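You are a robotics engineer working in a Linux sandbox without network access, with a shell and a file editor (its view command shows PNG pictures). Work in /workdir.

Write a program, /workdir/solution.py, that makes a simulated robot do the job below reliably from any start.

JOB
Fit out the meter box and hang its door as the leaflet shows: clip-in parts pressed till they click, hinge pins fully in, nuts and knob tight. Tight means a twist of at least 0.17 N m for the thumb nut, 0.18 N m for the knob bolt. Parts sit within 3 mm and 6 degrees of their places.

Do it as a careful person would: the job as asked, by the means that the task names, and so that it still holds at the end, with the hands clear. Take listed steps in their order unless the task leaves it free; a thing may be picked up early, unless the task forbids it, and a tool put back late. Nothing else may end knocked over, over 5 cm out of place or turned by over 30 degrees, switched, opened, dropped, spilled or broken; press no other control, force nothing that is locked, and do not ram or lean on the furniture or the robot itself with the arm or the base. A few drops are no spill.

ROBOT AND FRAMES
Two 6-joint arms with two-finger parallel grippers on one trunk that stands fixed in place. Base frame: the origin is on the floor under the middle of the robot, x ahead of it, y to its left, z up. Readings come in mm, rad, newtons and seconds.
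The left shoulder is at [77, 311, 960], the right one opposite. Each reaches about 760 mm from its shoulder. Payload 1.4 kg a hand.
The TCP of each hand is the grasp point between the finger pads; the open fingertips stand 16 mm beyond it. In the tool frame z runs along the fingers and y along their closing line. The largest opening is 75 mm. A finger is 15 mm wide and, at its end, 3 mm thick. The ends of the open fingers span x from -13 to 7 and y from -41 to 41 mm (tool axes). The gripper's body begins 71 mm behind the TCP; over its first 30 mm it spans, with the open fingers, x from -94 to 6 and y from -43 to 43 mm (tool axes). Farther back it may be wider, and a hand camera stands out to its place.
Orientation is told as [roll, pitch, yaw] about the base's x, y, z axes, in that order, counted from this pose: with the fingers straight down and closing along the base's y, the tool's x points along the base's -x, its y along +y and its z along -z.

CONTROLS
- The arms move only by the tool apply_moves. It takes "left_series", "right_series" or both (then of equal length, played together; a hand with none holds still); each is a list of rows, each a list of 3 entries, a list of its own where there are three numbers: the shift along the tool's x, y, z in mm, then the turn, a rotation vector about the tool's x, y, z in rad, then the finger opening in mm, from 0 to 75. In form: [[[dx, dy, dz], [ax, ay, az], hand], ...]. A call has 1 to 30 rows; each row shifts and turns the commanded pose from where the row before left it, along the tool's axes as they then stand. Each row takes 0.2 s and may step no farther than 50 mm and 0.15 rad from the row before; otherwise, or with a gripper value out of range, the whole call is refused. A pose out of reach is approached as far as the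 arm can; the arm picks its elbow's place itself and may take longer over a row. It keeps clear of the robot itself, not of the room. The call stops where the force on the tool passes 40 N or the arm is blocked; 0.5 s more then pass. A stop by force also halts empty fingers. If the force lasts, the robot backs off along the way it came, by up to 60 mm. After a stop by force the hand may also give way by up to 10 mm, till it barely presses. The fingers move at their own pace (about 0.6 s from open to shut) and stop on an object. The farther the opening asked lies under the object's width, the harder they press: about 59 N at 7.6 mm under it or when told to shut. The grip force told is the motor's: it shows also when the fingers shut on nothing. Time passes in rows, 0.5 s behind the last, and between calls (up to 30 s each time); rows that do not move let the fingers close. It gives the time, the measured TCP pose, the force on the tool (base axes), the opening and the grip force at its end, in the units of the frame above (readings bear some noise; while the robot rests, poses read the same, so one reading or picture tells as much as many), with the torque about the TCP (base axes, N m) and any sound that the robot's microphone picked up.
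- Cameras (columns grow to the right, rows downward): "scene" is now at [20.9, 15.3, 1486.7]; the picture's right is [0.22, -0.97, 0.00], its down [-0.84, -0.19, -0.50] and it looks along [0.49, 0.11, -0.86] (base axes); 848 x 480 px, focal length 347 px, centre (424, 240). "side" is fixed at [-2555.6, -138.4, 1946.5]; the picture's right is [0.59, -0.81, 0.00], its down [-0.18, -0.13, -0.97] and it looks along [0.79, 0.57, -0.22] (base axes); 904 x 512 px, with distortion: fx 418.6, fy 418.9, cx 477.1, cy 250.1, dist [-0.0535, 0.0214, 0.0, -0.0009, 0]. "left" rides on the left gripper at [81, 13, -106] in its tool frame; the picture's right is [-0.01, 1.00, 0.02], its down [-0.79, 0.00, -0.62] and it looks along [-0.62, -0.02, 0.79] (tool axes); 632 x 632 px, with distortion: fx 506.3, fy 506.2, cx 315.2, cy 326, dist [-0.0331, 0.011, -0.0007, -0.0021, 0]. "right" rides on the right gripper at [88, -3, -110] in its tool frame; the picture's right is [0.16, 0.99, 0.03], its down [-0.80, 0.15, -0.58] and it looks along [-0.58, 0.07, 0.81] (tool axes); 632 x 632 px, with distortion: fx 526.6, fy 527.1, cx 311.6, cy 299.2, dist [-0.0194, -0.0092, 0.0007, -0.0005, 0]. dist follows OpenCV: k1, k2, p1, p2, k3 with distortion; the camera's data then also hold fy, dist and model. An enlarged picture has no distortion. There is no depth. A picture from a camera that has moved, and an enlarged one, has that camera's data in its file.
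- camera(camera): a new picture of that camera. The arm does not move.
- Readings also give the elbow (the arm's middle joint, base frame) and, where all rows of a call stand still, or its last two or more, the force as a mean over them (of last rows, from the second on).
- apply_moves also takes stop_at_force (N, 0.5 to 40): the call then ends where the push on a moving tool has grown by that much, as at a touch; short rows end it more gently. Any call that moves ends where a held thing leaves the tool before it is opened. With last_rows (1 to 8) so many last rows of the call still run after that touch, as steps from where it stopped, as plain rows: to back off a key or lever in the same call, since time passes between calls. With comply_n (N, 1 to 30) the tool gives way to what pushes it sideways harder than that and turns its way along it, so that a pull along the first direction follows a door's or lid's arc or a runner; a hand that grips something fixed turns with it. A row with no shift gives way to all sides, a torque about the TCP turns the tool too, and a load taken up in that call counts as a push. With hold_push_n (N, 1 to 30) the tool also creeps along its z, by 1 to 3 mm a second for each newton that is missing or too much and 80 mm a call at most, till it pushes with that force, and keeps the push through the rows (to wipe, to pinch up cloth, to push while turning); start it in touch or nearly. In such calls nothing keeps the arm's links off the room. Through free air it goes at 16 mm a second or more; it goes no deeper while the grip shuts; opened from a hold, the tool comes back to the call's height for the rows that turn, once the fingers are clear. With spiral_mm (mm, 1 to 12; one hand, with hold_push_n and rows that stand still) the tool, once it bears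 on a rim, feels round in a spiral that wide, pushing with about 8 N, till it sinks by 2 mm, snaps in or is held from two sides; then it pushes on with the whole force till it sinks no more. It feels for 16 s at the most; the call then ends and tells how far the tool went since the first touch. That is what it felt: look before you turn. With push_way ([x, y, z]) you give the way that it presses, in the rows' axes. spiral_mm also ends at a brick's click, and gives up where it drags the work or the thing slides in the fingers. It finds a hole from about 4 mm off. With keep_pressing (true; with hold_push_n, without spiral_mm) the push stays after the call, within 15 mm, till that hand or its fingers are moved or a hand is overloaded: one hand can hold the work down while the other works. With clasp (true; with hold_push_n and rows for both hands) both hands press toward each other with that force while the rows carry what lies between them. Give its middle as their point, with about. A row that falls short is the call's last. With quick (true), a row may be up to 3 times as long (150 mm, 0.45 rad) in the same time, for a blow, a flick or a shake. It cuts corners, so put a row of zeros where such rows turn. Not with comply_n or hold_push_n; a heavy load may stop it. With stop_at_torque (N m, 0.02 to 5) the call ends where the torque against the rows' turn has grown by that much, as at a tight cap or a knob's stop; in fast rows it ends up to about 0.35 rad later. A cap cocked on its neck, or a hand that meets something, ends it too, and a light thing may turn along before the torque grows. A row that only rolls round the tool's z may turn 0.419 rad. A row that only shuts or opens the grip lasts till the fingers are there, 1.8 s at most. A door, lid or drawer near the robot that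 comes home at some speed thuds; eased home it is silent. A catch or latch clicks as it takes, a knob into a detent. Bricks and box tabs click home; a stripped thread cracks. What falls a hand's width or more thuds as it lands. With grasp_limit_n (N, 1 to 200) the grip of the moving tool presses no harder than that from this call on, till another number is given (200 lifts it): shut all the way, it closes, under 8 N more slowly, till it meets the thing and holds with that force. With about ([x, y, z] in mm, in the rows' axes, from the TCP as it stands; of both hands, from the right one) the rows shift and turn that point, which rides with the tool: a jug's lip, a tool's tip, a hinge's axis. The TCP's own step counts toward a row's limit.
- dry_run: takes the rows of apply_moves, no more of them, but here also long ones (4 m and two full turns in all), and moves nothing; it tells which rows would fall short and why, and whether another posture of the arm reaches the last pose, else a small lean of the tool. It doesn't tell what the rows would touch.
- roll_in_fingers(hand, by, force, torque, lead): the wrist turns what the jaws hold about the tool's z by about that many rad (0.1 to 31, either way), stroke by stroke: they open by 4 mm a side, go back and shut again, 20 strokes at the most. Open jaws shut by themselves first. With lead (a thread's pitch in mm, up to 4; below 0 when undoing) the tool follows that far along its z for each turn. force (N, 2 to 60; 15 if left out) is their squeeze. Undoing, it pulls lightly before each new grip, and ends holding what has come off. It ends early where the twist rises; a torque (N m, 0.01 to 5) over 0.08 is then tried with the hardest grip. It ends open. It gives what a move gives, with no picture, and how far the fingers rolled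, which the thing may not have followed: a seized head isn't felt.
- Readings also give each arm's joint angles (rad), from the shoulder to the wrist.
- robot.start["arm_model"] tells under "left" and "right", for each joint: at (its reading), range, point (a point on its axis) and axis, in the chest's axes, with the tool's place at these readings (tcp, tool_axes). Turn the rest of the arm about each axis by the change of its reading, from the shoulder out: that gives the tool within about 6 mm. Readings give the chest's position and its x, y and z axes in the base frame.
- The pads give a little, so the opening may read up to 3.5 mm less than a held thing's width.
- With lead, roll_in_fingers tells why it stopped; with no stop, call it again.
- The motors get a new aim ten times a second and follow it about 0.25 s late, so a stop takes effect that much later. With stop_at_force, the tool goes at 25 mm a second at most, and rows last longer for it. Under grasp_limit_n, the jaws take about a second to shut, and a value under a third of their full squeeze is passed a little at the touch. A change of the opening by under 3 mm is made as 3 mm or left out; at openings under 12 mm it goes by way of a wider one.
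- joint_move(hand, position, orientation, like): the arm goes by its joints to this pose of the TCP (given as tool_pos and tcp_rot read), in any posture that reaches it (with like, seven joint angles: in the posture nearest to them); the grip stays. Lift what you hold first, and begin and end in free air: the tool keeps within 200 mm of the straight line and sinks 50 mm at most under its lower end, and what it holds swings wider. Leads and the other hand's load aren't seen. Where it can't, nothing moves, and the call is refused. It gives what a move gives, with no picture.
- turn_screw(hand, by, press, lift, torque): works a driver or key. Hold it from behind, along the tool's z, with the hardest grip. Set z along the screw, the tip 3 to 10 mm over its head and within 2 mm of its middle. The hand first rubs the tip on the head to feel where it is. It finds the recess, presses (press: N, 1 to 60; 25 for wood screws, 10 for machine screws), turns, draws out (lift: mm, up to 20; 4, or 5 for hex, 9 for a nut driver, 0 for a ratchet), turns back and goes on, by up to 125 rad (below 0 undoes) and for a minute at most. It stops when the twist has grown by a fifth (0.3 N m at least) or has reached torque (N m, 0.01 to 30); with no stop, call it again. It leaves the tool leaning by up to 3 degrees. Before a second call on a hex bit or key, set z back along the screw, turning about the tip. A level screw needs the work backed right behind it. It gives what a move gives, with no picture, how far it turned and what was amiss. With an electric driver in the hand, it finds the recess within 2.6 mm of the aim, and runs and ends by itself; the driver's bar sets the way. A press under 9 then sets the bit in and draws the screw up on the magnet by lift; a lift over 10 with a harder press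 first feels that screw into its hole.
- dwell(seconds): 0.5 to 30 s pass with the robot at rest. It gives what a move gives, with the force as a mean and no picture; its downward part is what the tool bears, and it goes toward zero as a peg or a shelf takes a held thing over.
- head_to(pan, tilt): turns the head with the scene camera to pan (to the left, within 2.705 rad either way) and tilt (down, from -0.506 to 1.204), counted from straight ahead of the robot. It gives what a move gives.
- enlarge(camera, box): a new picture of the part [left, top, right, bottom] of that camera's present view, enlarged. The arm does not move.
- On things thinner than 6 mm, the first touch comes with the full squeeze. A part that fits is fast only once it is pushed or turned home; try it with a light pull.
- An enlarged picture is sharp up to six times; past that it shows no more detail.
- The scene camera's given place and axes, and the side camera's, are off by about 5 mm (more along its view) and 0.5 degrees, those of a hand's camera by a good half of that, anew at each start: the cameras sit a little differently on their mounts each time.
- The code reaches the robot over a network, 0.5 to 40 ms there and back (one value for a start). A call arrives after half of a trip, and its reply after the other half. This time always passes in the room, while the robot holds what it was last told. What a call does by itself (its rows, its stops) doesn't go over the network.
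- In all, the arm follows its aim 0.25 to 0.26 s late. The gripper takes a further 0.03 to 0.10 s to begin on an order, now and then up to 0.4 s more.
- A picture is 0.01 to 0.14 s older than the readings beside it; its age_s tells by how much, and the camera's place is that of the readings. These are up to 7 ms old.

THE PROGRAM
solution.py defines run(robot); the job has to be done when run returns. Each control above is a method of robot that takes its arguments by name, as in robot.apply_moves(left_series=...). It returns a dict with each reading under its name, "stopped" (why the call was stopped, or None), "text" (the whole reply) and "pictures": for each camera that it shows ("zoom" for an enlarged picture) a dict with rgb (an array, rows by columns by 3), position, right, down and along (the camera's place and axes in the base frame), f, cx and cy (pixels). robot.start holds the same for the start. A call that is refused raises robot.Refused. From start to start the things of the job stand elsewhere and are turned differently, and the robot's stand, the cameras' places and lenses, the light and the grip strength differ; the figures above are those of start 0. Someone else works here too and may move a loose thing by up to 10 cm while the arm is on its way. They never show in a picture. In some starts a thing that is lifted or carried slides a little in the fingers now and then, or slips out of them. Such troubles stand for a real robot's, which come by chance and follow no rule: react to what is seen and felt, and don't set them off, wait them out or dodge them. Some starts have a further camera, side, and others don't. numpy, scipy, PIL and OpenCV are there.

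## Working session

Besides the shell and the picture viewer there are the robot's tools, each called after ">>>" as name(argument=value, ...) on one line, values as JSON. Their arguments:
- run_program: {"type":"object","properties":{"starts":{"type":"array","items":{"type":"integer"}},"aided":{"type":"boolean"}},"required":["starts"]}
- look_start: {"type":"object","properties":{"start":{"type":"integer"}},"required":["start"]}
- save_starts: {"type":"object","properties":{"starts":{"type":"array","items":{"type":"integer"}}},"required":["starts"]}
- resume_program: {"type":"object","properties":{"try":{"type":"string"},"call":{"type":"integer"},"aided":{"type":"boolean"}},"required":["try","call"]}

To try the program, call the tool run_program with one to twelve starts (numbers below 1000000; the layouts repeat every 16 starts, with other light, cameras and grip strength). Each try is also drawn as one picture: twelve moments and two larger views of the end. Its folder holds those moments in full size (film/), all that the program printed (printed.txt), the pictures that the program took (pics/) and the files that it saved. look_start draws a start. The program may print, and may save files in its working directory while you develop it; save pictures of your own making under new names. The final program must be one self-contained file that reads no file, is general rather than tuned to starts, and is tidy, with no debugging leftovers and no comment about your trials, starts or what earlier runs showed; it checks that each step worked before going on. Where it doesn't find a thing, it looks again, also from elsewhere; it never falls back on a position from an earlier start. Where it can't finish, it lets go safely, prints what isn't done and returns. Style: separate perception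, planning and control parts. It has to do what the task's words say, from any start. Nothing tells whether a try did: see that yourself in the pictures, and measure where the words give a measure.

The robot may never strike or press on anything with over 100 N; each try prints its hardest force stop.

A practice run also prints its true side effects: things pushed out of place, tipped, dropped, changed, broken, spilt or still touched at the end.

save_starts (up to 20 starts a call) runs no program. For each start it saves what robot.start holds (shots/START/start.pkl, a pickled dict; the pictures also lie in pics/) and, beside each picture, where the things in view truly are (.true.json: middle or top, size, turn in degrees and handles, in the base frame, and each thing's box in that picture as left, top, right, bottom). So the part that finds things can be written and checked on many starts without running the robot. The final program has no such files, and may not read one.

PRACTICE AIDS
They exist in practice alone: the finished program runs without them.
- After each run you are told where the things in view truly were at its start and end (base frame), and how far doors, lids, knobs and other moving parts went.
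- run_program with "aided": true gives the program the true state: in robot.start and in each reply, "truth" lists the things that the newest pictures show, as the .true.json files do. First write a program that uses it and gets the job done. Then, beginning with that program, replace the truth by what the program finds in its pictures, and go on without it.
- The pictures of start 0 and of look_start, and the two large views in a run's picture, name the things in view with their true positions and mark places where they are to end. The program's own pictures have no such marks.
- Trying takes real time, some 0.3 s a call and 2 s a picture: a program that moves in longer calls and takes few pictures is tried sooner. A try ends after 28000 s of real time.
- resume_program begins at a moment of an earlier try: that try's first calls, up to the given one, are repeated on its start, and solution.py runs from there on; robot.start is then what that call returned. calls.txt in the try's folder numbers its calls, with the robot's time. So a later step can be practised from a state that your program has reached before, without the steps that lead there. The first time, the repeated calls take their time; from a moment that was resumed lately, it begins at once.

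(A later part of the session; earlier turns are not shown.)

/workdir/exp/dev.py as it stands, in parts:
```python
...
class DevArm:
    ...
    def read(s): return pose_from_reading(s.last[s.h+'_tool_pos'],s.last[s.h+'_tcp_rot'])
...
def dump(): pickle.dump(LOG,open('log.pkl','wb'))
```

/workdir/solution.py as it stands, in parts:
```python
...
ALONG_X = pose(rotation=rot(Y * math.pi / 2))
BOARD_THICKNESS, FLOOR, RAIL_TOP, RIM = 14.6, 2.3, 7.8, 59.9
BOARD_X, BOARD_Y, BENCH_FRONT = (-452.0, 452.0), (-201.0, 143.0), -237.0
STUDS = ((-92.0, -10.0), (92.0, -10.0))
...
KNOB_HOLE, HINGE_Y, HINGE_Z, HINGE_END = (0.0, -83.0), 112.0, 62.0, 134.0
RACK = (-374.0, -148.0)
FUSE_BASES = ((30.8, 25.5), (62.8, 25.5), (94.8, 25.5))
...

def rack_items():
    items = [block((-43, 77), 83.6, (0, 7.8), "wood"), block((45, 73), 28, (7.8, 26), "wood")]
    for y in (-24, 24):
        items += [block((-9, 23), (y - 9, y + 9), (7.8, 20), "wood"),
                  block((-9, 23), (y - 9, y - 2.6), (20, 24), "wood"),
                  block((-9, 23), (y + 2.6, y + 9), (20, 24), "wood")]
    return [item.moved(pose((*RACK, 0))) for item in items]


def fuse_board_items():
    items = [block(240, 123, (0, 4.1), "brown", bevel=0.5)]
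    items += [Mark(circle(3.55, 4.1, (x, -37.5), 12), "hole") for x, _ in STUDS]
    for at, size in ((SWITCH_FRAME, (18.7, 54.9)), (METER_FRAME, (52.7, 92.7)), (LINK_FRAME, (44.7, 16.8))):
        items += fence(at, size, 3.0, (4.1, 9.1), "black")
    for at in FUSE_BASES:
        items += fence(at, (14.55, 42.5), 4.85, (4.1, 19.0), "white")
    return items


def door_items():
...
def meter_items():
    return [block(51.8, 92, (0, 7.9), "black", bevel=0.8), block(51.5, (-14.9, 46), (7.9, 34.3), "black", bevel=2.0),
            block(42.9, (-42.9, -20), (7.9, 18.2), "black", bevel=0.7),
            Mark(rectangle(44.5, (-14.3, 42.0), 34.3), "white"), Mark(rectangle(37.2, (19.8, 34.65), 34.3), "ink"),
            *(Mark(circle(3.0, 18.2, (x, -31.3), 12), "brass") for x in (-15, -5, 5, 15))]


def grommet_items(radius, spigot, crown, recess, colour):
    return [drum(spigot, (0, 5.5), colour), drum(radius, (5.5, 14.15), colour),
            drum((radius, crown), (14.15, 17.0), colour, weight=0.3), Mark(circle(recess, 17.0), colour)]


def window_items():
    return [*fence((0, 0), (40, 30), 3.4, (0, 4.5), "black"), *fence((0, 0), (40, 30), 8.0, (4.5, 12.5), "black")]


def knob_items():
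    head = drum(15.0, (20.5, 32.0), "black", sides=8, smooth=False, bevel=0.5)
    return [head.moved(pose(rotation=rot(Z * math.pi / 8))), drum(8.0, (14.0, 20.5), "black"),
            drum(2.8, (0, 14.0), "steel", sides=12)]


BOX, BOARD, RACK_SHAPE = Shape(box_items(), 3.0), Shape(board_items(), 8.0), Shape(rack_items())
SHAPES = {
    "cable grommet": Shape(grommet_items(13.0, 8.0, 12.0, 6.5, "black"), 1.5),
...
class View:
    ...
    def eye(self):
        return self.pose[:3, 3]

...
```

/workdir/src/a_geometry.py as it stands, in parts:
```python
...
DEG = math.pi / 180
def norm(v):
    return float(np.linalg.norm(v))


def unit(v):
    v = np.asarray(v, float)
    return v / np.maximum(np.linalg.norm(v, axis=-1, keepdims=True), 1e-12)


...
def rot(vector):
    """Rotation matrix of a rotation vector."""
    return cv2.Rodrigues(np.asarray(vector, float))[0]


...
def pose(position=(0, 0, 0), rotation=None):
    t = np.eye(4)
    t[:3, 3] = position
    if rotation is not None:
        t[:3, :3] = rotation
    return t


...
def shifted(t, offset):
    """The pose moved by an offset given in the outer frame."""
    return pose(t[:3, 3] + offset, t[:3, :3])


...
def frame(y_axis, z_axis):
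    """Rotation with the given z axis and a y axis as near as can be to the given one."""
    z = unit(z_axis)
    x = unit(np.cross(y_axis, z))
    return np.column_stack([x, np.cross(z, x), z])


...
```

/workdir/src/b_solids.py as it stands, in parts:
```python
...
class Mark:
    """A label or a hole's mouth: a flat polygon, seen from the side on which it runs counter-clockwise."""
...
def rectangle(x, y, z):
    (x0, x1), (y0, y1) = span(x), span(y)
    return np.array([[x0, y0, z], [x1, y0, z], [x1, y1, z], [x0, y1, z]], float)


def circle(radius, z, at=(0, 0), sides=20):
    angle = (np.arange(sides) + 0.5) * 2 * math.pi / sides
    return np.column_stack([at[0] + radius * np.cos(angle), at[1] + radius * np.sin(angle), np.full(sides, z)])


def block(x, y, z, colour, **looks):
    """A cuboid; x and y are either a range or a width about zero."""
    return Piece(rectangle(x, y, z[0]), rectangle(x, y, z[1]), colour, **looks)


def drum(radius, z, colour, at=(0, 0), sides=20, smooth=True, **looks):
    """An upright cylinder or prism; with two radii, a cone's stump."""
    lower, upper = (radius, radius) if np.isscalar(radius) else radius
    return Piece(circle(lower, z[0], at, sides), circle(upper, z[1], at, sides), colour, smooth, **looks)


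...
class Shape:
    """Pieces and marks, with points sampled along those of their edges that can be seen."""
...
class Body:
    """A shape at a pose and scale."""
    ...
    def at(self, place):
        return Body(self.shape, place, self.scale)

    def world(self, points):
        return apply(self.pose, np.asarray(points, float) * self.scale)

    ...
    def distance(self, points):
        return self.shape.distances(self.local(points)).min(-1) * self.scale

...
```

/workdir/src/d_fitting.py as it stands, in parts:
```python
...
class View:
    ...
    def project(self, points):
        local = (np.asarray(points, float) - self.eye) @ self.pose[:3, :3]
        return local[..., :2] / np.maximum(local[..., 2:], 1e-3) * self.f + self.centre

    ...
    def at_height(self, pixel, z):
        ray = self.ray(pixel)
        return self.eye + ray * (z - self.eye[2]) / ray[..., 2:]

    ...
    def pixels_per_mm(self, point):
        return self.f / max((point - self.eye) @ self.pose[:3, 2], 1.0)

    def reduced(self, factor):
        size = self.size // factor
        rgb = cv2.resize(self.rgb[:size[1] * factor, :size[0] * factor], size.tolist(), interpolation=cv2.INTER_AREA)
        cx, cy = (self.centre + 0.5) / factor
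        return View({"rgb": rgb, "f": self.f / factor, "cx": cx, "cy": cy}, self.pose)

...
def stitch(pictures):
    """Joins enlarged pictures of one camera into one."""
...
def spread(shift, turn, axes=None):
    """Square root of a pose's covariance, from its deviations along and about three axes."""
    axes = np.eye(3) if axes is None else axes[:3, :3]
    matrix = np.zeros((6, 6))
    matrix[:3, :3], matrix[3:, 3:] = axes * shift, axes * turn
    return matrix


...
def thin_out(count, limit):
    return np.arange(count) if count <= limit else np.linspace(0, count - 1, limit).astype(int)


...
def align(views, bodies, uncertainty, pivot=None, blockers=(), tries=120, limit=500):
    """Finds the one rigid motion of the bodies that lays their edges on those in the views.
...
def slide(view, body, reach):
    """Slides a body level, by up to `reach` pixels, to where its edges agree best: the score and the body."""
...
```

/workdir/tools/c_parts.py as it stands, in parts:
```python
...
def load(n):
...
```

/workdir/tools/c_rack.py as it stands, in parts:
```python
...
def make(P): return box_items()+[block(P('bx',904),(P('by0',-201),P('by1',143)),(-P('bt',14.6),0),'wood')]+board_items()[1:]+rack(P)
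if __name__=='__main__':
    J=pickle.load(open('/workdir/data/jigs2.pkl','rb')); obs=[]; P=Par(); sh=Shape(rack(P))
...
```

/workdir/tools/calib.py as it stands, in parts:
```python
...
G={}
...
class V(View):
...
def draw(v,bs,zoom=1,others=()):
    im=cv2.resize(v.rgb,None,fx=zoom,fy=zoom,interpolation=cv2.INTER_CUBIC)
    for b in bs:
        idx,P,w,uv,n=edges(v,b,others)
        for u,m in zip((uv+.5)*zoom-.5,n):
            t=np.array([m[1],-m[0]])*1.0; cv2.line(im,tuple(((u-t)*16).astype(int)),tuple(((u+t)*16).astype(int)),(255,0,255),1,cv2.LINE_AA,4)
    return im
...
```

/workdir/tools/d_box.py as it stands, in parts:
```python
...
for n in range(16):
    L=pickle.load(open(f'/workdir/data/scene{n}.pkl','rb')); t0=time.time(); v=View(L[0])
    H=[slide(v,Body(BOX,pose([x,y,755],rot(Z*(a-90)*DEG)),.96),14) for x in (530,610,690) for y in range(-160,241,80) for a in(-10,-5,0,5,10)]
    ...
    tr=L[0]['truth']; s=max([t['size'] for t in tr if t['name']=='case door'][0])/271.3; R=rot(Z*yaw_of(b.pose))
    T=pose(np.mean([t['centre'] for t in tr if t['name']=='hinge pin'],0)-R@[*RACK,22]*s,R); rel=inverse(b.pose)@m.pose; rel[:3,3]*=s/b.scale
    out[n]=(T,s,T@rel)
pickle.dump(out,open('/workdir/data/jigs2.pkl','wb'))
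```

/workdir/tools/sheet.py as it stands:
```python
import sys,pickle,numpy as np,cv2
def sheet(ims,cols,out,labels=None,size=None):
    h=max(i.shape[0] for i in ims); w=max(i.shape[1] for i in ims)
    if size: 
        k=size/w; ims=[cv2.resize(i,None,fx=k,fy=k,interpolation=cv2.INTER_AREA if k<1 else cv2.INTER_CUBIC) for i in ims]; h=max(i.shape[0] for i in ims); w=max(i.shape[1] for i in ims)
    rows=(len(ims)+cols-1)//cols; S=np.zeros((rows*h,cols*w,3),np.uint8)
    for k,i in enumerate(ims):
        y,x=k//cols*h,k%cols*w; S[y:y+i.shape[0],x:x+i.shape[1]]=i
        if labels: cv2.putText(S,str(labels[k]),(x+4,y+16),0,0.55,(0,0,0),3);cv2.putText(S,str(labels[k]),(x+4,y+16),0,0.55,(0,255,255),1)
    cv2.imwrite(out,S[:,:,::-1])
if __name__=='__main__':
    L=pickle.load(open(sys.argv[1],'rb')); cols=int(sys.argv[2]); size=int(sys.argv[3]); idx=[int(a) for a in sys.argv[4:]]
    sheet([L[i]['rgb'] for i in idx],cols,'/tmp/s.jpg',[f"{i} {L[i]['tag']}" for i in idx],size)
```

View /tmp/s.jpg

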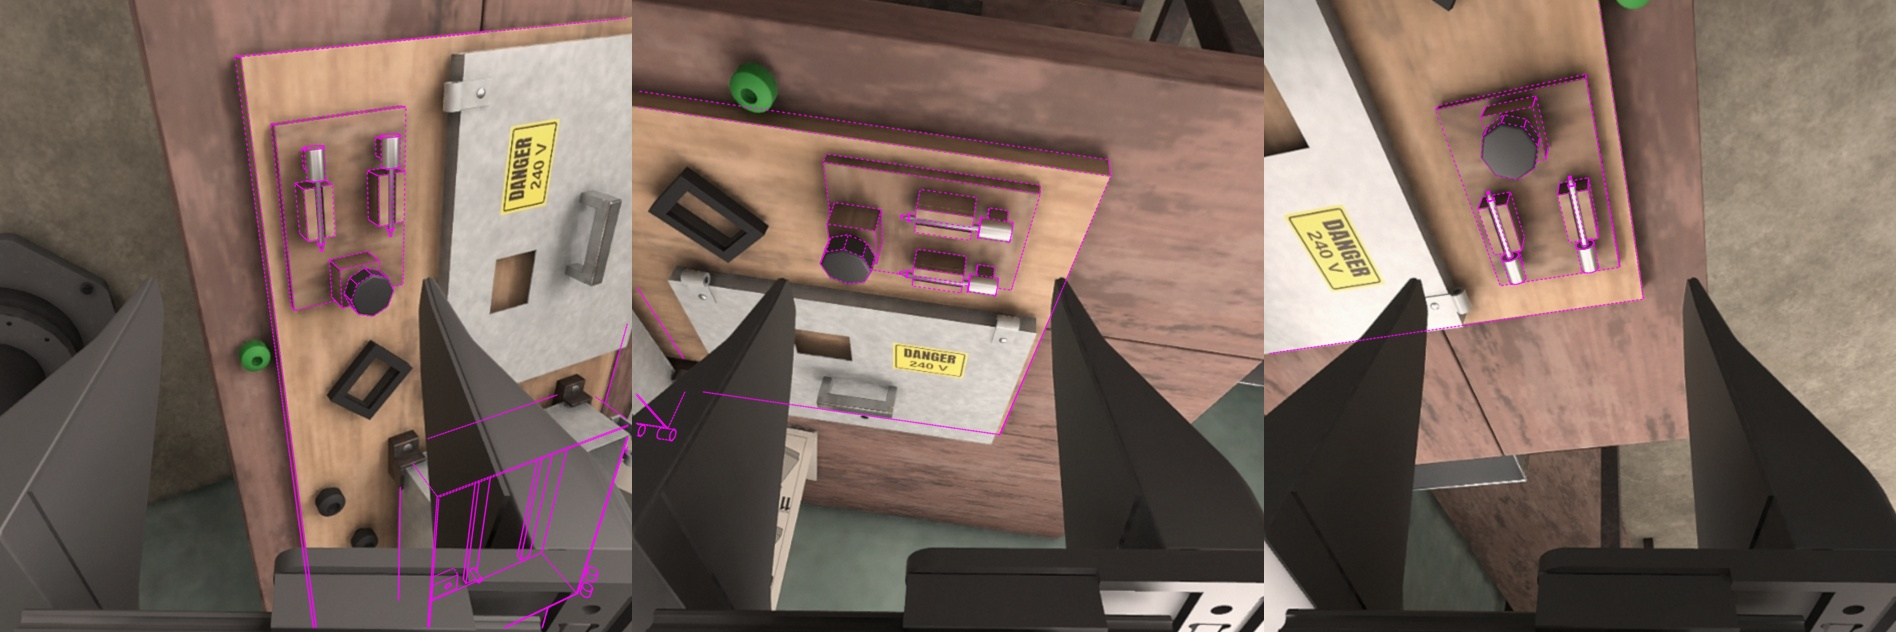

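```bash
cd /workdir && export OMP_NUM_THREADS=1 && python - <<'E'
s=open('src/c_models.py').read()
a=s.index('def rack_items'); b=s.index('def fuse_board_items')
s=s[:a]+'''def rack_items():
    items = [block((-42.6, 75.4), 82.4, (0, 7.2), "wood"), block((44.3, 71.8), 27.5, (7.2, 25.2), "wood")]
    for y in RACK_GROOVES:
        items += [block((-9.1, 22.2), (y - 8.75, y + 8.75), (7.2, 19.2), "wood"),
                  block((-9.1, 22.2), (y - 8.75, y - 2.4), (19.2, 23), "wood"),
                  block((-9.1, 22.2), (y + 2.4, y + 8.75), (19.2, 23), "wood"),
                  block((-28, -17), (y - 2.7, y + 2.7), (7.2, 15.7), "wood")]
    return [item.moved(pose((*RACK, 0))) for item in items]


'''+s[b:]
s=s.replace('RACK = (-374.0, -148.0)','RACK, RACK_GROOVES = (-375.4, -147.7), (-23.7, 23.7)').replace('= 14.6, 2.3','= 14.0, 2.3').replace('(-452.0, 452.0), (-201.0, 143.0)','(-452.6, 452.6), (-201.1, 142.4)')
s=s.replace('drum(15.0, (20.5, 32.0)','drum(14.8, (20.5, 32.0)')
a=s.index('SHAPES = {'); b=s.index('# ====',a)
s=s[:a]+'''UP, DOWN, ON_X, ON_Y = [np.eye(3)], [rot(X * math.pi)], [rot(Y * math.pi / 2)], [rot(X * math.pi / 2)]


class Kind:
    """A sort of part: its shape, its telling colour, the ways it can lie and the turns that leave it alike."""

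    def __init__(self, name, items, colour, rests, folds):
        self.name, self.colour, self.rests, self.round = name, colour, rests, folds >= 12
        self.large = Shape(items, 0).radius > 100
        self.shape = Shape(items, 3.0 if self.large else 1.5)
        self.alike = [pose(rotation=rot(Z * 2 * math.pi * k / folds)) for k in range(folds)]


CABLE_GROMMET = Kind("cable grommet", grommet_items(13.0, 8.0, 12.0, 6.5, "black"), "black", UP + ON_X + DOWN, 24)
EARTH_GROMMET = Kind("earth grommet", grommet_items(10.5, 5.5, 8.2, 4.1, "green"), "green", UP + ON_X + DOWN, 24)
FUSE_BOARD = Kind("fuse board", fuse_board_items(), "brown", UP, 1)
NUT = Kind("thumb nut", nut_items(), "brass", UP + ON_X + DOWN, 12)
CARRIER = Kind("fuse carrier", carrier_items(), "white", UP + ON_X + DOWN + ON_Y, 2)
LINK = Kind("neutral link", link_items(), "dark", UP + ON_Y + DOWN, 2)
SWITCH = Kind("main switch", switch_items(), "white", UP + ON_X + ON_Y, 2)
METER = Kind("electric meter", meter_items(), "dark", UP + ON_X + [ON_X[0].T], 1)
COVER = Kind("terminal cover", [block(48.6, 28.6, (0, 15.9), "yellow", bevel=0.6)], "yellow", UP + ON_Y, 2)
DOOR = Kind("case door", door_items(), "steel", UP, 1)
PIN = Kind("hinge pin", pin_items(), "steel", [rot(Y * 85 * DEG)], 24)
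KNOB = Kind("knob bolt", knob_items(), "black", DOWN + [rot(Y * 62 * DEG)] + ON_X, 8)
WINDOW = Kind("sight window", window_items(), "black", UP + DOWN, 2)


'''+s[b:]
s=s.replace('def window_items','''def nut_items():
    return [drum(7.0, (0, 5.5), "brass"), drum(11.5, (5.5, 16.0), "brass", sides=12),
            Mark(circle(3.3, 16.0), "hole"), Mark(circle(3.3, 0.0)[::-1], "hole")]


def carrier_items():
    return [block(14, 42, (0, 11.3), "white", bevel=0.6), block(14, 42, (11.3, 16.9), "ivory", bevel=1.5),
            block(11, 30, (16.9, 31), "white", bevel=2.6)]


def link_items():
    return [block(44, 15.8, (0, 8.2), "black", bevel=1.0), block(39.8, 11.2, (8.2, 19.1), "brass", bevel=0.5),
            *(Mark(circle(3.25, 19.1, (x, 0), 12), "screw") for x in (-13, 0, 13))]


def switch_items():
    return [block(17.9, 54, (0, 23.9), "white", bevel=0.7), block(17.9, 28, (23.9, 33.1), "white", bevel=0.7),
            block(12, 5.8, (33.1, 39), "red", bevel=1.0)]


def pin_items():
    return [drum((0.4, 2.0), (0, 4.5), "steel", sides=12), drum(2.0, (4.5, 43.5), "steel", sides=12),
            drum(5.5, (43.5, 61.0), "steel")]


def window_items''')
open('src/c_models.py','w').write(s)
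s=open('src/b_solids.py').read()
s+='''

def paint(canvas, points, value):
    """Fills the convex outline of some points, given in pixels."""
    outline = cv2.convexHull(np.rint(np.clip(points, -1e4, 1e4) * 8).astype(np.int32))
    cv2.fillConvexPoly(canvas, outline, value, cv2.LINE_4, 3)


def layers(bodies, marks=False):
    """The bodies' pieces with their corners in the room, the lowest first."""
    items = [(item, body.world(item.corners)) for body in bodies
             for item in body.shape.pieces + (body.shape.marks if marks else [])]
    return sorted(items, key=lambda pair: round(pair[1][:, 2].max() + 0.5 * isinstance(pair[0], Mark), 2))


class Relief:
    """The height of whatever is uppermost, on a millimetre grid over the bench."""

    CORNER, SIZE = np.array([100, -800]), (900, 1700)

    def __init__(self, bench, bodies):
        self.bench = bench
        heights = np.zeros(self.SIZE, np.int16)
        for _, corners in layers(bodies):
            paint(heights, (corners[:, :2] - self.CORNER)[:, ::-1], round(10 * (corners[:, 2].max() - bench)))
        self._grown = {0: heights}

    def grown(self, margin):
        """The heights with everything widened (or narrowed) by a whole number of millimetres."""
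        if margin not in self._grown:
            nearest = max(m for m in self._grown if 0 <= m <= max(margin, 0))
            change, steps = cv2.dilate if margin > 0 else cv2.erode, abs(margin - nearest)
            square = round(0.41 * abs(margin)) - round(0.41 * nearest)
            cross = cv2.getStructuringElement(cv2.MORPH_CROSS, (3, 3))
            self._grown[margin] = change(change(self._grown[nearest], None, iterations=square), cross,
                                         iterations=steps - square)
        return self._grown[margin]

    def cells(self, points):
        row = np.clip(points[..., 0] + (0.5 - self.CORNER[0]), 0, self.SIZE[0] - 1).astype(np.int32)
        column = np.clip(points[..., 1] + (0.5 - self.CORNER[1]), 0, self.SIZE[1] - 1).astype(np.int32)
        return row * self.SIZE[1] + column

    def height(self, points, margin=0):
        return self.bench + self.grown(margin).ravel()[self.cells(np.asarray(points))] / 10
'''
open('src/b_solids.py','w').write(s)
E
cat > src/e_recognise.py <<'E'


# ======================================================================================
# Perception, part 2: finding the loose parts by colour and outline.
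# ======================================================================================

def ramp(value, none, full):
    return np.clip((value - none) / (full - none), 0, 1)


def colour_maps(view, grey):
    """For each of the kit's colours, how well each pixel has it; `grey` is how steel looks."""
    rgb = view.rgb.astype(np.float32) * (grey.mean() / grey).astype(np.float32)
    hue, saturation, value = cv2.split(cv2.cvtColor(rgb, cv2.COLOR_RGB2HSV))
    around = cv2.medianBlur(np.clip(value[::4, ::4], 1, 255).astype(np.uint8), 41)
    light = value / cv2.resize(around, value.shape[::-1])
    pale, warm = ramp(saturation, 0.3, 0.17), ramp(hue, 18, 26) * ramp(hue, 75, 62)
    maps = {"black": ramp(light, 0.75, 0.5) * ramp(saturation * light, 0.2, 0.1),
            "dark": ramp(light, 0.8, 0.55),
            "white": pale * ramp(light, 0.45, 0.9),
            "steel": pale * ramp(light, 0.3, 0.6),
            "green": ramp(np.abs(hue - 135), 50, 35) * ramp(saturation, 0.2, 0.4),
            "yellow": warm * ramp(saturation, 0.6, 0.75) * ramp(light, 0.4, 0.8),
            "brass": warm * np.maximum(ramp(saturation, 0.55, 0.75), ramp(light, 1.15, 1.3) * (saturation > 0.15)),
            "brown": ramp(np.abs((hue + 170) % 360 - 180), 24, 17) * ramp(saturation, 0.5, 0.62) * ramp(light, 1.3, 1.1)}
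    return {**maps, "ivory": maps["white"], "iron": maps["black"]}


def silhouette(view, bodies):
    mask = np.zeros(view.size[::-1], np.uint8)
    for _, corners in layers(bodies):
        paint(mask, view.project(corners), 1)
    return mask


class Finder:
    """Looks for parts in one view of the bench, among the bodies that are already known."""

    def __init__(self, view, box, ground):
        self.view, self.ground, self.box = view, ground, box
        self.coarse, self.coarser = view.reduced(2), view.reduced(6)
        grey = np.median(self.coarse.rgb[silhouette(self.coarse, [box]) > 0], axis=0)
        self.colours = colour_maps(self.coarse, grey)

    def find(self, kind, count, known):
        """The best places for up to `count` parts of a kind, as pairs of score and body."""
        guesses = []
        for site in self._sites(kind, 2 * count + 4, known):
            guesses += self._guesses(kind, site)
        guesses.sort(key=lambda guess: -guess[0])
        fits = [self.refine(kind, body, leaning, known) for _, body, leaning in guesses[:8 + 6 * count]]
        found = []
        for score, body in sorted(fits, key=lambda fit: -fit[0]):
            if len(found) < count and self._covered(body, [other for _, other in found]) < 0.3:
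                found.append((score, body))
        return found

    def refine(self, kind, body, leaning, known):
        """Fits a guess to the sharp picture, keeping it on the ground; gives its score and the body."""
        turn = min(2.5 / body.radius, 0.14)
        near = [other for other in known if other.distance(body.middle) < body.radius + 40]
        for share in (1.0, 0.3):
            lean = max(turn, 0.1 * (not kind.large)) if leaning else 0.005
            fit = align([self.view], [body], share * spread([1.5, 1.5, 0.3], [lean, lean, turn]), None, near, 40)
            body = self._settled(body.at(fit.motion @ body.pose))
        return fit.score * self._colour_share(body, near) - 0.04 * leaning, body

    def _sites(self, kind, count, known):
        """Pixels about which there is much of the kind's colour, and no known thing to account for it."""
        view = self.coarse
        free = np.zeros(view.size[::-1], np.float32)
        paint(free, view.project(self.box.world(rectangle(1150, (BENCH_FRONT - 30, 230), 0))), 1.0)
        alike = ("black", "iron", "hole", "ink") if kind.colour in ("dark", "black") else (kind.colour,)
        alike += ("white", "ivory", "steel") if kind.colour in ("white", "steel") else ()
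        for item, corners in layers([body for body in known if body.radius > 70], True):
            if item.colour != "wood":
                paint(free, view.project(corners), 0.3 * (item.colour not in alike))
        free *= 1 - cv2.dilate(silhouette(view, [body for body in known if body.radius <= 70]), None)
        size = np.sort(kind.shape.high - kind.shape.low)[1] * self.box.scale * view.pixels_per_mm(self.box.middle)
        amount = self.colours[kind.colour] * free
        amount = cv2.blur(cv2.blur(amount, (int(size),) * 2), (7, 7)) - 0.6 * cv2.blur(amount, (int(3 * size),) * 2)
        for _ in range(count):
            _, most, _, site = cv2.minMaxLoc(amount)
            if most > 0.04:
                yield np.array(site, float)
                cv2.circle(amount, site, int(0.7 * size), 0.0, -1)

    def _guesses(self, kind, site):
        """The likeliest few ways in which a part might lie at a site: score, body and whether it leans."""
        view = self.coarser if kind.large else self.coarse
        spot = self.coarse.at_height(site, self.box.pose[2, 3] + 8)
        radius = kind.shape.radius * self.box.scale
        guesses = []
        for rotation, leaning in self._attitudes(kind, spot, radius):
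            body = Body(kind.shape, pose(spot - rotation @ kind.shape.middle * self.box.scale, rotation), self.box.scale)
            score, body = slide(view, body, int((5 + 0.3 * radius) * view.pixels_per_mm(spot)))
            guesses.append((score - 0.03 * leaning, body, leaning))
        guesses.sort(key=lambda guess: -guess[0])
        best = [g for g in guesses if not g[2]][:3] + [g for g in guesses if g[2]][:3]
        return [(score * self._colour_share(body), body, leaning) for score, body, leaning in best]

    def _attitudes(self, kind, spot, radius):
        """Each way of lying flat, and of leaning where the ground has a step."""
        ring = circle(1.0, 0.0, sides=48)
        heights = self.ground.height(spot + (radius + 12) * ring)
        uphill = unit((heights - heights.mean()) @ ring)
        leans = [0.0]
        if np.ptp(heights) > 5:
            leans += [0.08, 0.2] if kind.large else [0.25, 0.5, 0.75, 1.0]
        steps = 2 * round(min(max(0.9 * radius, 18), 72) / 2)
        for lean, rest in itertools.product(leans, kind.rests):
            folds = len(kind.alike) if abs(rest[2, 2]) > 0.9 else 1
            for step in range(1 if folds >= 12 else math.ceil(steps / folds)):
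                yield rot(lean * np.cross(uphill, Z)) @ rot(Z * 2 * math.pi * step / steps) @ rest, lean > 0

    def _settled(self, body):
        """The body moved along its line of sight to the lowest place where it is not sunk in the ground."""
        ray = body.middle - self.view.eye
        points = body.world(body.shape.points[thin_out(len(body.shape.points), 300)])
        shifts = np.arange(body.corners[:, 2].min() - self.ground.bench, -110, -0.5)[:, None] * ray / -ray[2]
        moved = points + shifts[:, None]
        sunk = (self.ground.height(moved, -2) - moved[..., 2]).max(1)
        first = np.argmax(sunk < 0.5)
        return body.at(shifted(body.pose, shifts[first] + np.clip(sunk[first], 0, 0.5) * ray / ray[2]))

    def _patch(self, body):
        """The window of the coarse view round a body, and its corner."""
        pixels = self.coarse.project(body.corners)
        low = np.clip(pixels.min(0) - 1, 0, self.coarse.size - 2).astype(int)
        high = np.clip(pixels.max(0) + 2, low + 1, self.coarse.size).astype(int)
        return (slice(low[1], high[1]), slice(low[0], high[0])), low

    def _colour_share(self, body, others=()):
        """The share of the body's picture that has the colours it should, and belongs to no small other thing."""
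        window, corner = self._patch(body)
        names = [name for name in self.colours if any(name == p.colour for p in body.shape.pieces + body.shape.marks)]
        labels = np.zeros(self.coarse.rgb[window].shape[:2], np.uint8)
        for item, corners in layers([body], True):
            if isinstance(item, Piece) or body.pose[:3, :3] @ item.normal @ (self.view.eye - corners[0]) > 0:
                paint(labels, self.coarse.project(corners) - corner, names.index(item.colour) + 1 if item.colour in names else 0)
        total = sum(self.colours[name][window][labels == k + 1].sum() for k, name in enumerate(names))
        hidden = self._covered(body, [other for other in others if other.radius <= 70])
        return float(ramp(total / max(np.count_nonzero(labels), 1), 0.0, 0.7) * ramp(hidden, 0.7, 0.25))

    def _covered(self, body, others):
        if not others:
            return 0.0
        own = silhouette(self.coarse, [body])
        return np.count_nonzero(own & silhouette(self.coarse, others)) / max(np.count_nonzero(own), 1)
E
cat > tools/d_find.py <<'E'
from calib import *
import time
J=pickle.load(open('/workdir/data/jigs2.pkl','rb')); ims=[]; res={}
ORDER=[(DOOR,1),(FUSE_BOARD,1),(METER,1),(WINDOW,1),(SWITCH,1),(COVER,1),(CARRIER,3),(LINK,1),(CABLE_GROMMET,2),(EARTH_GROMMET,1),(NUT,2)]
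def crop(m,b,r=45):
    u=m.project(b.middle).astype(int); r=int(max(r,b.radius*2.2)); p=dict(m.p); x,y=max(u[0]-r,0),max(u[1]-r,0); p['rgb']=m.rgb[y:u[1]+r,x:u[0]+r]; p['cx']-=x; p['cy']-=y; v=V(p); v.pose=m.pose
    return cv2.resize(draw(v,[b],3),(190,190),interpolation=cv2.INTER_AREA)
if __name__=='__main__':
  for n in [int(a) for a in sys.argv[1:]] or range(16):
    L=pickle.load(open(f'/workdir/data/scene{n}.pkl','rb')); T,s,C=J[n]; m=V(stitch(L[1:])); m.pose=C; t0=time.time()
    known=[Body(x,T,s) for x in(BOX,BOARD,RACK_SHAPE)]; F=Finder(m,known[0],Relief(T[2,3]-BOARD_THICKNESS*s,known)); o=f'{n:2d}'; res[n]=[]
    known+=[Body(KNOB.shape,T@pose(np.array([RACK[0]+58,RACK[1],11.1])*s),s)]+[Body(PIN.shape,T@pose(np.array([RACK[0]+30.5,RACK[1]+y,21.2])*s,rot(-Y*90*DEG)),s) for y in RACK_GROOVES]
    for kind,c in ORDER:
        f=F.find(kind,c+1,known); o+=' '+kind.name.split()[-1][:2]; tr=[t for t in L[0]['truth'] if t['name']==kind.name]
        for sc,b in f[:c]:
            known.append(b); o+=f' {sc*100:.0f}'; res[n].append((kind.name,b.pose)); tilt=math.acos(np.clip(b.pose[2,2],-1,1))/DEG; bad=kind is WINDOW
            if tr:
                t=min(tr,key=lambda t:norm(t['centre']-b.middle)); e=norm(t['centre']-b.middle)
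                if e>3.5 or abs(tilt-t['tilt'])>6: o+=f'(!{e:.0f} t{tilt:.0f}/{t["tilt"]:.0f})'; bad=True
            if bad: ims.append((crop(m,b),f'{n} {kind.name[-5:]} {tilt:.0f}'))
        o+=f'|{f[c][0]*100:.0f}' if len(f)>c else '|-' if len(f)==c else ' MISSING'
    print(o,f'{time.time()-t0:.0f}s')
  sheet([i[0] for i in ims],10,'/tmp/s.jpg',[i[1] for i in ims])
  if len(res)==16: pickle.dump(res,open('/workdir/data/found.pkl','wb'))
E
cd tools; sed -i 's/\[\*RACK,22\]/[*RACK,21.2]/' d_box.py; python d_box.py >/dev/null; python d_find.py
```

```text
 0 do 39(!4 t1/0)|27 bo 38(!12 t2/0)|- me 47(!10 t0/0)|9 wi 63|12 sw 57(!13 t89/90)|43 co 64(!11 t0/0)|12 ca 60(!13 t137/90) 55(!11 t90/90) 53(!6 t90/90)|46 li 60(!11 t0/0)|24 gr 64(!5 t0/0) 63(!5 t0/0)|25 gr 75|- nu 65(!8 t0/0) 52(!9 t0/0)|40 16s
 1 do 36(!5 t1/0)|34 bo 35(!13 t1/0)|- me 46(!13 t0/0)|15 wi 66|27 sw 58(!482 t132/0)|44 co 61(!12 t0/0)|- ca 55(!13 t151/90) 48(!269 t45/90) 47(!14 t90/90)|43 li 32(!230 t123/0)|25 gr 64(!9 t0/0) 26(!164 t120/0)|22 gr 74(!7 t0/0)|- nu 37(!226 t119/0) 28(!236 t61/0)|21 16s
 2 do 36(!5 t1/0)|8 bo 37(!12 t1/0)|- me 45(!9 t0/0)|17 wi 71|- sw 44(!382 t90/90)|39 co 36(!11 t0/0)|6 ca 52(!11 t90/90) 50(!12 t90/90) 48(!11 t0/0)|40 li 58(!861 t90/0)|24 gr 43(!4 t48/43) 41(!4 t90/90)|40 gr 75(!6 t0/0)|- nu 67(!7 t0/0) 56(!7 t0/0)|40 17s
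 3 do 35(!4 t0/0)|9 bo 19(!13 t1/0)|- me 43(!10 t0/0)|16 wi 67|22 sw 41(!332 t90/0)|39 co 79(!10 t0/0)|- ca 59(!23 t90/90) 51(!20 t180/90) 49(!26 t127/90)|48 li 22(!125 t180/0)|14 gr 65(!5 t0/0) 65(!4 t0/0)|30 gr 72(!10 t0/0)|- nu 31(!91 t61/0) 25(!74 t90/0)|12 14s
 4 do 41(!423 t0/0)|35 bo 59(!14 t0/0)|5 me 48(!12 t0/0)|23 wi 70|11 sw 56(!15 t90/90)|52 co 43(!12 t0/0)|8 ca 58(!14 t91/90) 57(!13 t90/90) 55(!13 t2/0)|45 li 21(!590 t90/0)|19 gr 46(!4 t90/90) 45(!7 t28/44)|36 gr 74(!5 t0/0)|11 nu 62(!8 t0/0) 33(!37 t62/0)|32 16s
 5 do 35(!5 t0/0)|16 bo 53(!14 t0/0)|- me 35(!13 t0/0)|32 wi 64|14 sw 49(!475 t91/0)|38 co 60(!12 t0/0)|8 ca 62(!8 t90/90) 52(!11 t0/0) 44(!423 t0/90)|44 li 39(!904 t90/0)|19 gr 67(!9 t0/0) 64(!4 t0/0)|16 gr 59(!11 t46/46)|- nu 34(!325 t62/0) 34(!341 t118/0)|33 17s
 6 do 37(!5 t1/0)|7 bo 53(!14 t1/0)|- me 44(!10 t0/0)|- wi 49|37 sw 52(!184 t75/90)|49 co 58(!12 t0/0)|20 ca 54(!13 t90/90) 45(!616 t95/90) 44(!598 t0/90)|37 li 20(!333 t90/0)|10 gr 65(!6 t0/0) 61(!5 t0/0)|35 gr 69(!4 t0/0)|- nu 30(!77 t58/90) 30(!107 t59/0)|28 18s
 7 do 39(!5 t1/0)|11 bo 55(!15 t1/0)|- me 51(!13 t0/0)|11 wi 50|8 sw 50(!15 t90/90)|39 co 61(!20 t70/25)|- ca 54(!22 t160/90) 48(!13 t90/61) 48(!14 t90/90)|41 li 12(!213 t154/0)|11 gr 67(!10 t0/0) 18(!90 t117/0)|15 gr 74(!4 t0/0)|- nu 37(!160 t64/0) 37(!345 t117/0)|36 18s
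 8 do 40(!6 t1/0)|29 bo 43(!14 t0/0)|- me 49(!10 t0/0)|27 wi 64|18 sw 57(!12 t90/90)|49 co 46(!11 t0/0)|8 ca 59(!13 t92/90) 55(!9 t0/0) 53(!398 t47/0)|47 li 19(!819 t124/0)|18 gr 68(!7 t0/0) 68(!8 t0/0)|15 gr 61(!9 t49/48)|- nu 34(!257 t64/0) 30(!299 t64/0)|30 19s
 9 do 41|28 bo 52(!11 t2/0)|- me 24(!8 t0/0)|6 wi 61|38 sw 54(!9 t90/90)|54 co 57(!10 t0/0)|12 ca 59(!9 t90/90) 49(!19 t150/90) 44(!361 t180/90)|42 li 24(!606 t180/0)|21 gr 66(!7 t0/0) 65(!7 t0/0)|22 gr 71(!4 t0/0)|- nu 54(!8 t180/180) 39(!345 t90/180)|39 20s
10 do 39(!7 t1/0)|38 bo 48(!15 t1/0)|- me 48(!12 t0/0)|9 wi 63|26 sw 56(!15 t0/0)|40 co 66(!14 t0/0)|10 ca 51(!13 t0/0) 50(!29 t122/79) 44(!21 t28/90)|34 li 31(!466 t60/0)|22 gr 65(!11 t0/0) 60(!5 t0/0)|- gr 68(!4 t180/180)|- nu 30(!148 t59/90) 30(!398 t119/0)|29 18s
11 do 40(!5 t1/0)|30 bo 52(!9 t0/0)|- me 48(!7 t0/0)|7 wi 71|16 sw 55(!12 t90/90)|50 co 51(!10 t0/0)|1 ca 55(!14 t90/90) 53(!9 t0/0) 51(!12 t150/90)|48 li 32(!572 t63/0)|21 gr 66(!5 t0/0) 39|27 gr 75(!4 t0/0)|- nu 64(!7 t0/0) 49(!228 t117/0)|38 20s
12 do 42(!6 t1/0)|15 bo 42(!11 t0/0)|- me 45(!10 t0/0)|9 wi 61|26 sw 60(!12 t90/90)|45 co 74(!12 t0/0)|- ca 54(!25 t152/90) 48(!11 t90/90) 44(!14 t90/90)|38 li 34(!299 t148/0)|18 gr 65(!9 t0/0) 61(!5 t0/0)|31 gr 69(!5 t0/0)|- nu 32(!46 t118/0) 30(!57 t62/0)|29 18s
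13 do 31|27 bo 44(!15 t2/0)|- me 42(!8 t0/0)|11 wi 63|59 sw 45(!11 t90/90)|44 co 59(!13 t0/0)|4 ca 54(!10 t90/90) 52(!24 t151/90) 51(!14 t90/90)|44 li 31(!334 t180/0)|17 gr 64(!4 t0/0) 63|34 gr 72(!5 t0/0)|- nu 71(!14 t0/0) 34(!109 t61/0)|31 19s
14 do 39(!6 t1/0)|6 bo 40(!14 t0/0)|- me 24(!65 t57/0)|12 wi 68|20 sw 69(!482 t90/90)|50 co 63(!12 t0/0)|- ca 51(!483 t90/90) 51(!13 t90/90) 50(!32 t46/90)|48 li 44(!132 t163/0)|25 gr 65(!8 t0/0) 62(!5 t0/0)|24 gr 73(!5 t0/0)|- nu 30(!275 t58/0) 24(!75 t120/0)|15 18s
15 do 35(!5 t1/0)|28 bo 45(!18 t0/0)|- me 41(!12 t0/0)|7 wi 62|5 sw 50(!16 t90/90)|46 co 61(!13 t0/0)|15 ca 59(!21 t154/90) 56(!12 t90/90) 52(!13 t90/90)|46 li 18(!299 t180/0)|15 gr 64(!6 t0/0) 63(!5 t0/0)|29 gr 73(!7 t0/0)|- nu 38(!169 t64/0) 38(!65 t64/0)|37 17s
```

View /tmp/s.jpg

```text
read_image /tmp/s.jpg failed: ret.returncode=1, ret.stderr=b'convert: the picture is 1900x4560 pixels; each side may be at most 4096\n'
```

```bash
cd /workdir/tools && export OMP_NUM_THREADS=1 && cat > p.py <<'E'
from calib import *
J=pickle.load(open('/workdir/data/jigs2.pkl','rb')); R=pickle.load(open('/workdir/data/found.pkl','rb')); K={k.name:k for k in G.values() if isinstance(k,Kind)}
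for n in range(16):
    tr=pickle.load(open(f'/workdir/data/scene{n}.pkl','rb'))[0]['truth']; T,s,C=J[n]; A=[];B=[]
    for name,P in R[n]:
        m=Body(K[name].shape,P,s).middle; c=[t['centre'] for t in tr if t['name']==name and norm(t['centre']-m)<19]
        if c: A.append(m);B.append(c[0])
    A=np.array(A);B=np.array(B); a=A[:,0]+1j*A[:,1]; b=B[:,0]+1j*B[:,1]; c=np.polyfit(a,b,1); print(n,round(s,3),round(abs(c[0]),4),round(np.angle(c[0])/DEG,2),np.abs(np.polyval(c,a)-b).round(1),(B-A)[:,2].mean().round(1),[t['size'] for t in tr if t['name'] in('fuse board','case door')])
E
python p.py
```

```text
0 0.944 1.0139 0.03 [0.7 1.  0.9 1.9 0.9 7.3 1.5 0.6 1.  0.6 0.8 0.7 0.9 0.5] -2.1 [[227.0, 116.0, 18.0], [256.0, 210.0, 40.0]]
1 0.94 1.0165 0.4 [0.3 0.3 1.3 1.  4.8 1.1 1.8 0.9] -2.6 [[225.0, 115.0, 18.0], [255.0, 209.0, 39.0]]
2 0.962 1.0182 -0.05 [0.4 1.3 0.6 0.7 0.4 0.5 0.6 0.6 0.9 0.2 0.2 1.2] -2.1 [[231.0, 118.0, 18.0], [261.0, 214.0, 40.0]]
3 0.944 1.0127 0.63 [0.9 1.6 0.6 0.9 0.9 0.6 0.4] -1.4 [[226.0, 116.0, 18.0], [256.0, 210.0, 40.0]]
4 0.98 1.0154 -0.24 [0.  0.4 1.4 0.4 0.3 0.6 0.3 1.2 1.4 1.  1.1] -0.9 [[235.0, 121.0, 19.0], [266.0, 218.0, 41.0]]
5 0.988 1.0173 0.31 [0.2 0.8 2.8 0.8 0.3 0.3 1.8 1.6 1. ] -0.7 [[237.0, 121.0, 19.0], [268.0, 220.0, 41.0]]
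6 0.929 1.0172 0.16 [1.1 0.3 0.6 0.7 0.5 0.9 1.  0.4] -1.4 [[223.0, 114.0, 18.0], [252.0, 207.0, 39.0]]
7 0.929 1.0165 -0.31 [1.4 3.3 2.4 2.6 9.2 2.5 1.3 1.6] -0.1 [[223.0, 115.0, 18.0], [252.0, 207.0, 39.0]]
8 0.984 1.0166 0.32 [0.8 0.8 0.4 0.5 0.5 0.9 0.2 1.6 0.8 0.9] -1.4 [[236.0, 121.0, 19.0], [267.0, 219.0, 41.0]]
9 0.94 1.0162 -0.13 [1.9 2.4 6.9 0.6 0.7 0.7 1.3 1.8 1.7 1. ] -1.5 [[226.0, 116.0, 18.0], [255.0, 209.0, 39.0]]
10 0.925 1.0193 0.34 [1.5 1.  0.4 0.6 0.3 0.6 0.8 1.2 0.9] -1.5 [[222.0, 114.0, 18.0], [251.0, 206.0, 39.0]]
11 0.947 1.0161 0.13 [0.5 0.7 1.2 1.2 1.5 2.1 0.9 6.2 1.6 0.9 1.1 0.6] -1.8 [[227.0, 116.0, 18.0], [257.0, 211.0, 40.0]]
12 0.929 1.019 0.05 [1.1 1.7 0.2 0.2 0.8 0.4 0.4 1.1 0.7 0.5] -1.4 [[223.0, 114.0, 18.0], [252.0, 207.0, 39.0]]
13 0.955 1.0193 0.24 [1.4 2.6 1.1 0.6 0.9 0.8 0.6 0.5 0.4 0.4 1.1] -1.2 [[229.0, 118.0, 18.0], [259.0, 213.0, 40.0]]
14 0.992 1.0195 -0.11 [1.8 0.5 0.6 0.4 0.5 1.1 0.9] -1.2 [[238.0, 122.0, 19.0], [269.0, 221.0, 42.0]]
15 0.999 1.019 0.48 [1.3 1.4 0.6 0.5 0.8 0.4 0.7 0.3 0.3 1. ] -0.8 [[240.0, 123.0, 19.0], [271.0, 223.0, 42.0]]
```

```bash
cd /workdir/tools && export OMP_NUM_THREADS=1 && cat > c_scale.py <<'E'
from calib import *
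from scipy.optimize import least_squares
for k in('fuse_board','case_door'):
    p=pickle.load(open(f'/workdir/data/par_{k}.pkl','rb')); print(k,{a:round(b,2) for a,b in (p if isinstance(p,dict) else p[0]).items()})
print(open('c_box.py').read()[:1500])
E
python c_scale.py | sed 's/np.float64//g'
```

```text
fuse_board {'t': (3.97), 'l': (230.0), 'w': (118.01), 'hr': (3.43), 'hx': (87.98), 'hy': (-35.94), 'fw': (2.82), 'fh': (8.71), 'swx': (-85.41), 'swy': (25.45), 'sww': (17.93), 'swl': (52.94), 'mx': (-27.84), 'my': (2.24), 'mw': (50.43), 'ml': (88.84), 'lx': (35.2), 'ly': (-36.02), 'll': (42.79), 'lw': (16.13), 'fx': (60.18), 'fp': (30.64), 'fy': (24.4), 'fiw': (13.93), 'fil': (40.74), 'fwall': (4.66), 'fbh': (18.18)}
case_door {'h': (12.98), 'W': (260.0), 'D': (202.53), 'wx0': (-50.54), 'wx1': (-5.02), 'wy0': (26.05), 'wy1': (61.97), 'lx0': (30.39), 'lx1': (84.93), 'ly0': (26.19), 'ly1': (61.71), 'hr': (4.1), 'hy': (-79.57), 'hy0': (-16.44), 'hy1': (-6.75), 'hl': (64.94), 'hz0': (31.55), 'hz1': (39.66), 'px0': (24.76), 'px1': (32.91), 'k0': (100.81), 'k1': (115.6), 'kr': (5.01), 'kz': (12.46), 'ky': (107.28), 'sy': (81.76)}
from calib import *
ALONG_X=pose(rotation=rot(Y*math.pi/2))
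def make(P):
    W,D,H,t=P('W',253,0.001),P('D',195),P('H',57.2),P('t',1.5,.001); F=P('floor',1.5)
    it=fence((0,0),(W-2*t,D-2*t),t,(0,H),'steel')+[block(W-2*t,D-2*t,(0,F),'steel',weight=0)]
    rh=P('rh',8)
    for y in (P('r1',-10.2),P('r2',64)): it.append(block(P('rl',220),(y-P('rw',12)/2,y+P('rw')/2),(F,rh),'steel',weight=.5))
    for sx in (-1,1):
        at=(sx*P('sx',88),P('r1'))
        it+=[drum(P('sr',2.6,0.01),(rh,P('sh',17)),'steel',at,12),drum(P('sr2',1.8),(P('sh'),P('sh2',22)),'steel',at,12)]
        it.append(Mark(circle(P('hr',8),F,(sx*P('hx',85),P('hy',-65,5))),'hole'))
        for x0,x1 in ((P('k0',88.4),P('k1',100)),(P('k2',117.4),P('k3',129))):
            it.append(drum(P('kr',5.5),sorted((sx*x0,sx*x1)),'steel',(-P('kz',60,5),P('ky',108,5)),16).moved(ALONG_X))
    it.append(Mark(circle(P('hr2',5.5),F,(P('hx2',-41,5),P('hy'))),'hole'))
    it.append(block(P('tw',21),(-D/2+t,P('ty',-70)),(P('tz',57)-4,P('tz')),'steel'))
    it.append(Mark(circle(P('thr',3),P('tz'),(0,P('thy',-80)),12),'hole'))
    return it
if __name__=='__main__':
    P=Par(); sh=Shape(make(P),4); L=pickle.load(open('/workdir/data/views5.pkl','rb')); s=268/260
    T=pose([635.6,113.3,757],rot(Z*(-84.7*DEG)))
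    obs=[];ids=[]; M=finger_masks(L)
    for i,p in enumerate(L):
        if p['tag'] in('box','holes 8','hinge 7','hinge 10'):
            v=V(p); b=Body(sh,T,s)
            if p['cam']=='scene': f=align([v],[b],spread(4,0.
```

```bash
cd /workdir/tools && export OMP_NUM_THREADS=1 && cat > p.py <<'E'
from calib import *
J=pickle.load(open('/workdir/data/jigs2.pkl','rb')); R=pickle.load(open('/workdir/data/found.pkl','rb')); K={k.name:k for k in G.values() if isinstance(k,Kind)}
for n in (0,5,6,7,11,15):
    L=pickle.load(open(f'/workdir/data/scene{n}.pkl','rb')); T,s,C=J[n]; m=V(stitch(L[1:])); print(n,'eye given',m.eye,'fitted',C[:3,3],norm(m.eye-T[:3,3])/norm(C[:3,3]-T[:3,3])); m.pose=C
    for name,P in R[n][:3]:
        b=Body(K[name].shape,P,s); A=frame(Y,b.middle-m.eye)
        for i in range(2): f=align([m],[b],spread([2,2,15],.01,A),tries=400); b=b.at(f.motion@b.pose)
        print('  ',name,round(f.score,2),'z above board',round(b.pose[2,3]-T[2,3],1))
for n in (0,5): print(pickle.load(open('/workdir/data/cal.pkl','rb'))[n][1][4])
b=pickle.load(open('/workdir/data/boxfit5.pkl','rb')); print([{k:round(float(v),1) for k,v in x.items()} for x in b if isinstance(x,dict)])
L=pickle.load(open('/workdir/runs/011_start0/log.pkl','rb')); print([t for p in L if 'truth' in p for t in p['truth'] if t['name'][:4] in('mete','knob','sigh')])
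E
python p.py
```

```text
0 eye given [  30.3    6.1 1495.7] fitted [  43.36    9.26 1481.11] 1.0218997197679554
   case door 0.74 z above board -9.9
   fuse board 0.73 z above board -10.0
   electric meter 0.71 z above board -16.8
5 eye given [  31.4    6.2 1494.6] fitted [  25.43    9.05 1492.6 ] 0.9980637757055325
   case door 0.73 z above board -10.4
   fuse board 0.76 z above board -12.0
   electric meter 0.6 z above board -20.3
6 eye given [  30.2    6.2 1495.6] fitted [  43.37   15.68 1491.38] 1.0127237127296147
   case door 0.7 z above board -11.2
   fuse board 0.7 z above board -11.8
   electric meter 0.6 z above board -16.8
7 eye given [  30.4    6.2 1495.8] fitted [  35.14   13.78 1486.81] 1.0106629696757903
   case door 0.7 z above board -11.3
   fuse board 0.74 z above board -9.3
   electric meter 0.7 z above board -17.3
11 eye given [  30.3    6.2 1495.7] fitted [  34.94    3.57 1484.55] 1.0118834699272516
   case door 0.72 z above board -9.3
   fuse board 0.76 z above board -12.3
   electric meter 0.68 z above board -17.7
15 eye given [  30.4    6.1 1495.8] fitted [  39.26   13.3  1478.73] 1.0209674313759614
   case door 0.72 z above board -9.9
   fuse board 0.69 z above board -13.5
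   electric meter 0.68 z above board -16.5
-0.0003189017724685994
-0.0009120020412485327Traceback (most recent call last):
  File "/workdir/tools/p.py", line 10, in <module>
    b=pickle.load(open('/workdir/data/boxfit5.pkl','rb')); print([{k:round(float(v),1) for k,v in x.items()} for x in b if isinstance(x,dict)])
                                                                           ~~~~~^^^
TypeError: only length-1 arrays can be converted to Python scalars
```

```bash
cd /workdir/tools && export OMP_NUM_THREADS=1 && head -12 a_err.py | cut -c1-260; python - <<'E'
from calib import *
b=pickle.load(open('/workdir/data/boxfit5.pkl','rb')); print({k:round(float(v),1) for k,v in b[0].items()})
print({k:round(v[1],3) for k,v in pickle.load(open('/workdir/data/boxes.pkl','rb')).items()})
L=pickle.load(open('/workdir/runs/011_start0/log.pkl','rb')); print([t for p in L if 'truth' in p for t in p['truth'] if t['name'][:4] in('mete','knob','sigh')])
import json
for f in glob.glob('/workdir/shots/*/pics/*.true.json')+glob.glob('/workdir/shots/*/*.true.json'):
    d=json.load(open(f)); d=d if isinstance(d,list) else d.get('things',[])
    for t in d:
        if t['name'][:4] in('mete','knob'): print(f[15:],t['name'],t.get('size'))
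E
```

```text
from calib import *
from c_box import make
from scipy.optimize import least_squares
P,_=pickle.load(open('/workdir/data/boxfit5.pkl','rb')); sh=Shape(make(P),4)
out={}
for n,s,T in ((5,268/260,pose([635.6,113.3,757],rot(Z*(-84.7*DEG)))),(0,256/260,None)):
    L=pickle.load(open(f'/workdir/data/views{n}.pkl','rb'))
    if T is None:
        best=None
        for yaw in (-100,-95,-90,-85,-80):
            T0=pose([600,78,757],rot(Z*yaw*DEG)); f=align([V(L[0])],[Body(sh,T0,s)],spread([15,15,2],[.01,.01,.05]),tries=300)
            if best is None or f.score>best[0]: best=(f.score,f.motion@T0)
{'W': 253.0, 'D': 195.1, 'H': 57.0, 't': 1.5, 'floor': 1.0, 'rh': 7.2, 'r1': -9.9, 'r2': 64.7, 'rl': 219.1, 'rw': 12.7, 'sx': 88.3, 'sr': 2.6, 'sh': 21.0, 'sr2': 1.9, 'sh2': 21.5, 'hr': 8.0, 'hx': 84.3, 'hy': -63.9, 'k0': 88.3, 'k1': 99.7, 'k2': 117.0, 'k3': 128.6, 'kr': 5.0, 'kz': 59.3, 'ky': 107.3, 'hr2': 5.7, 'hx2': -40.2, 'tw': 21.5, 'ty': -69.9, 'tz': 57.4, 'thr': 2.9, 'thy': -79.6}
{0: 0.985, 1: 0.981, 2: 1.004, 3: 0.985, 4: 1.023, 5: 1.031, 6: 0.969, 7: 0.969, 8: 1.027, 9: 0.981, 10: 0.965, 11: 0.988, 12: 0.969, 13: 0.996, 14: 1.035, 15: 1.042}
[]
```

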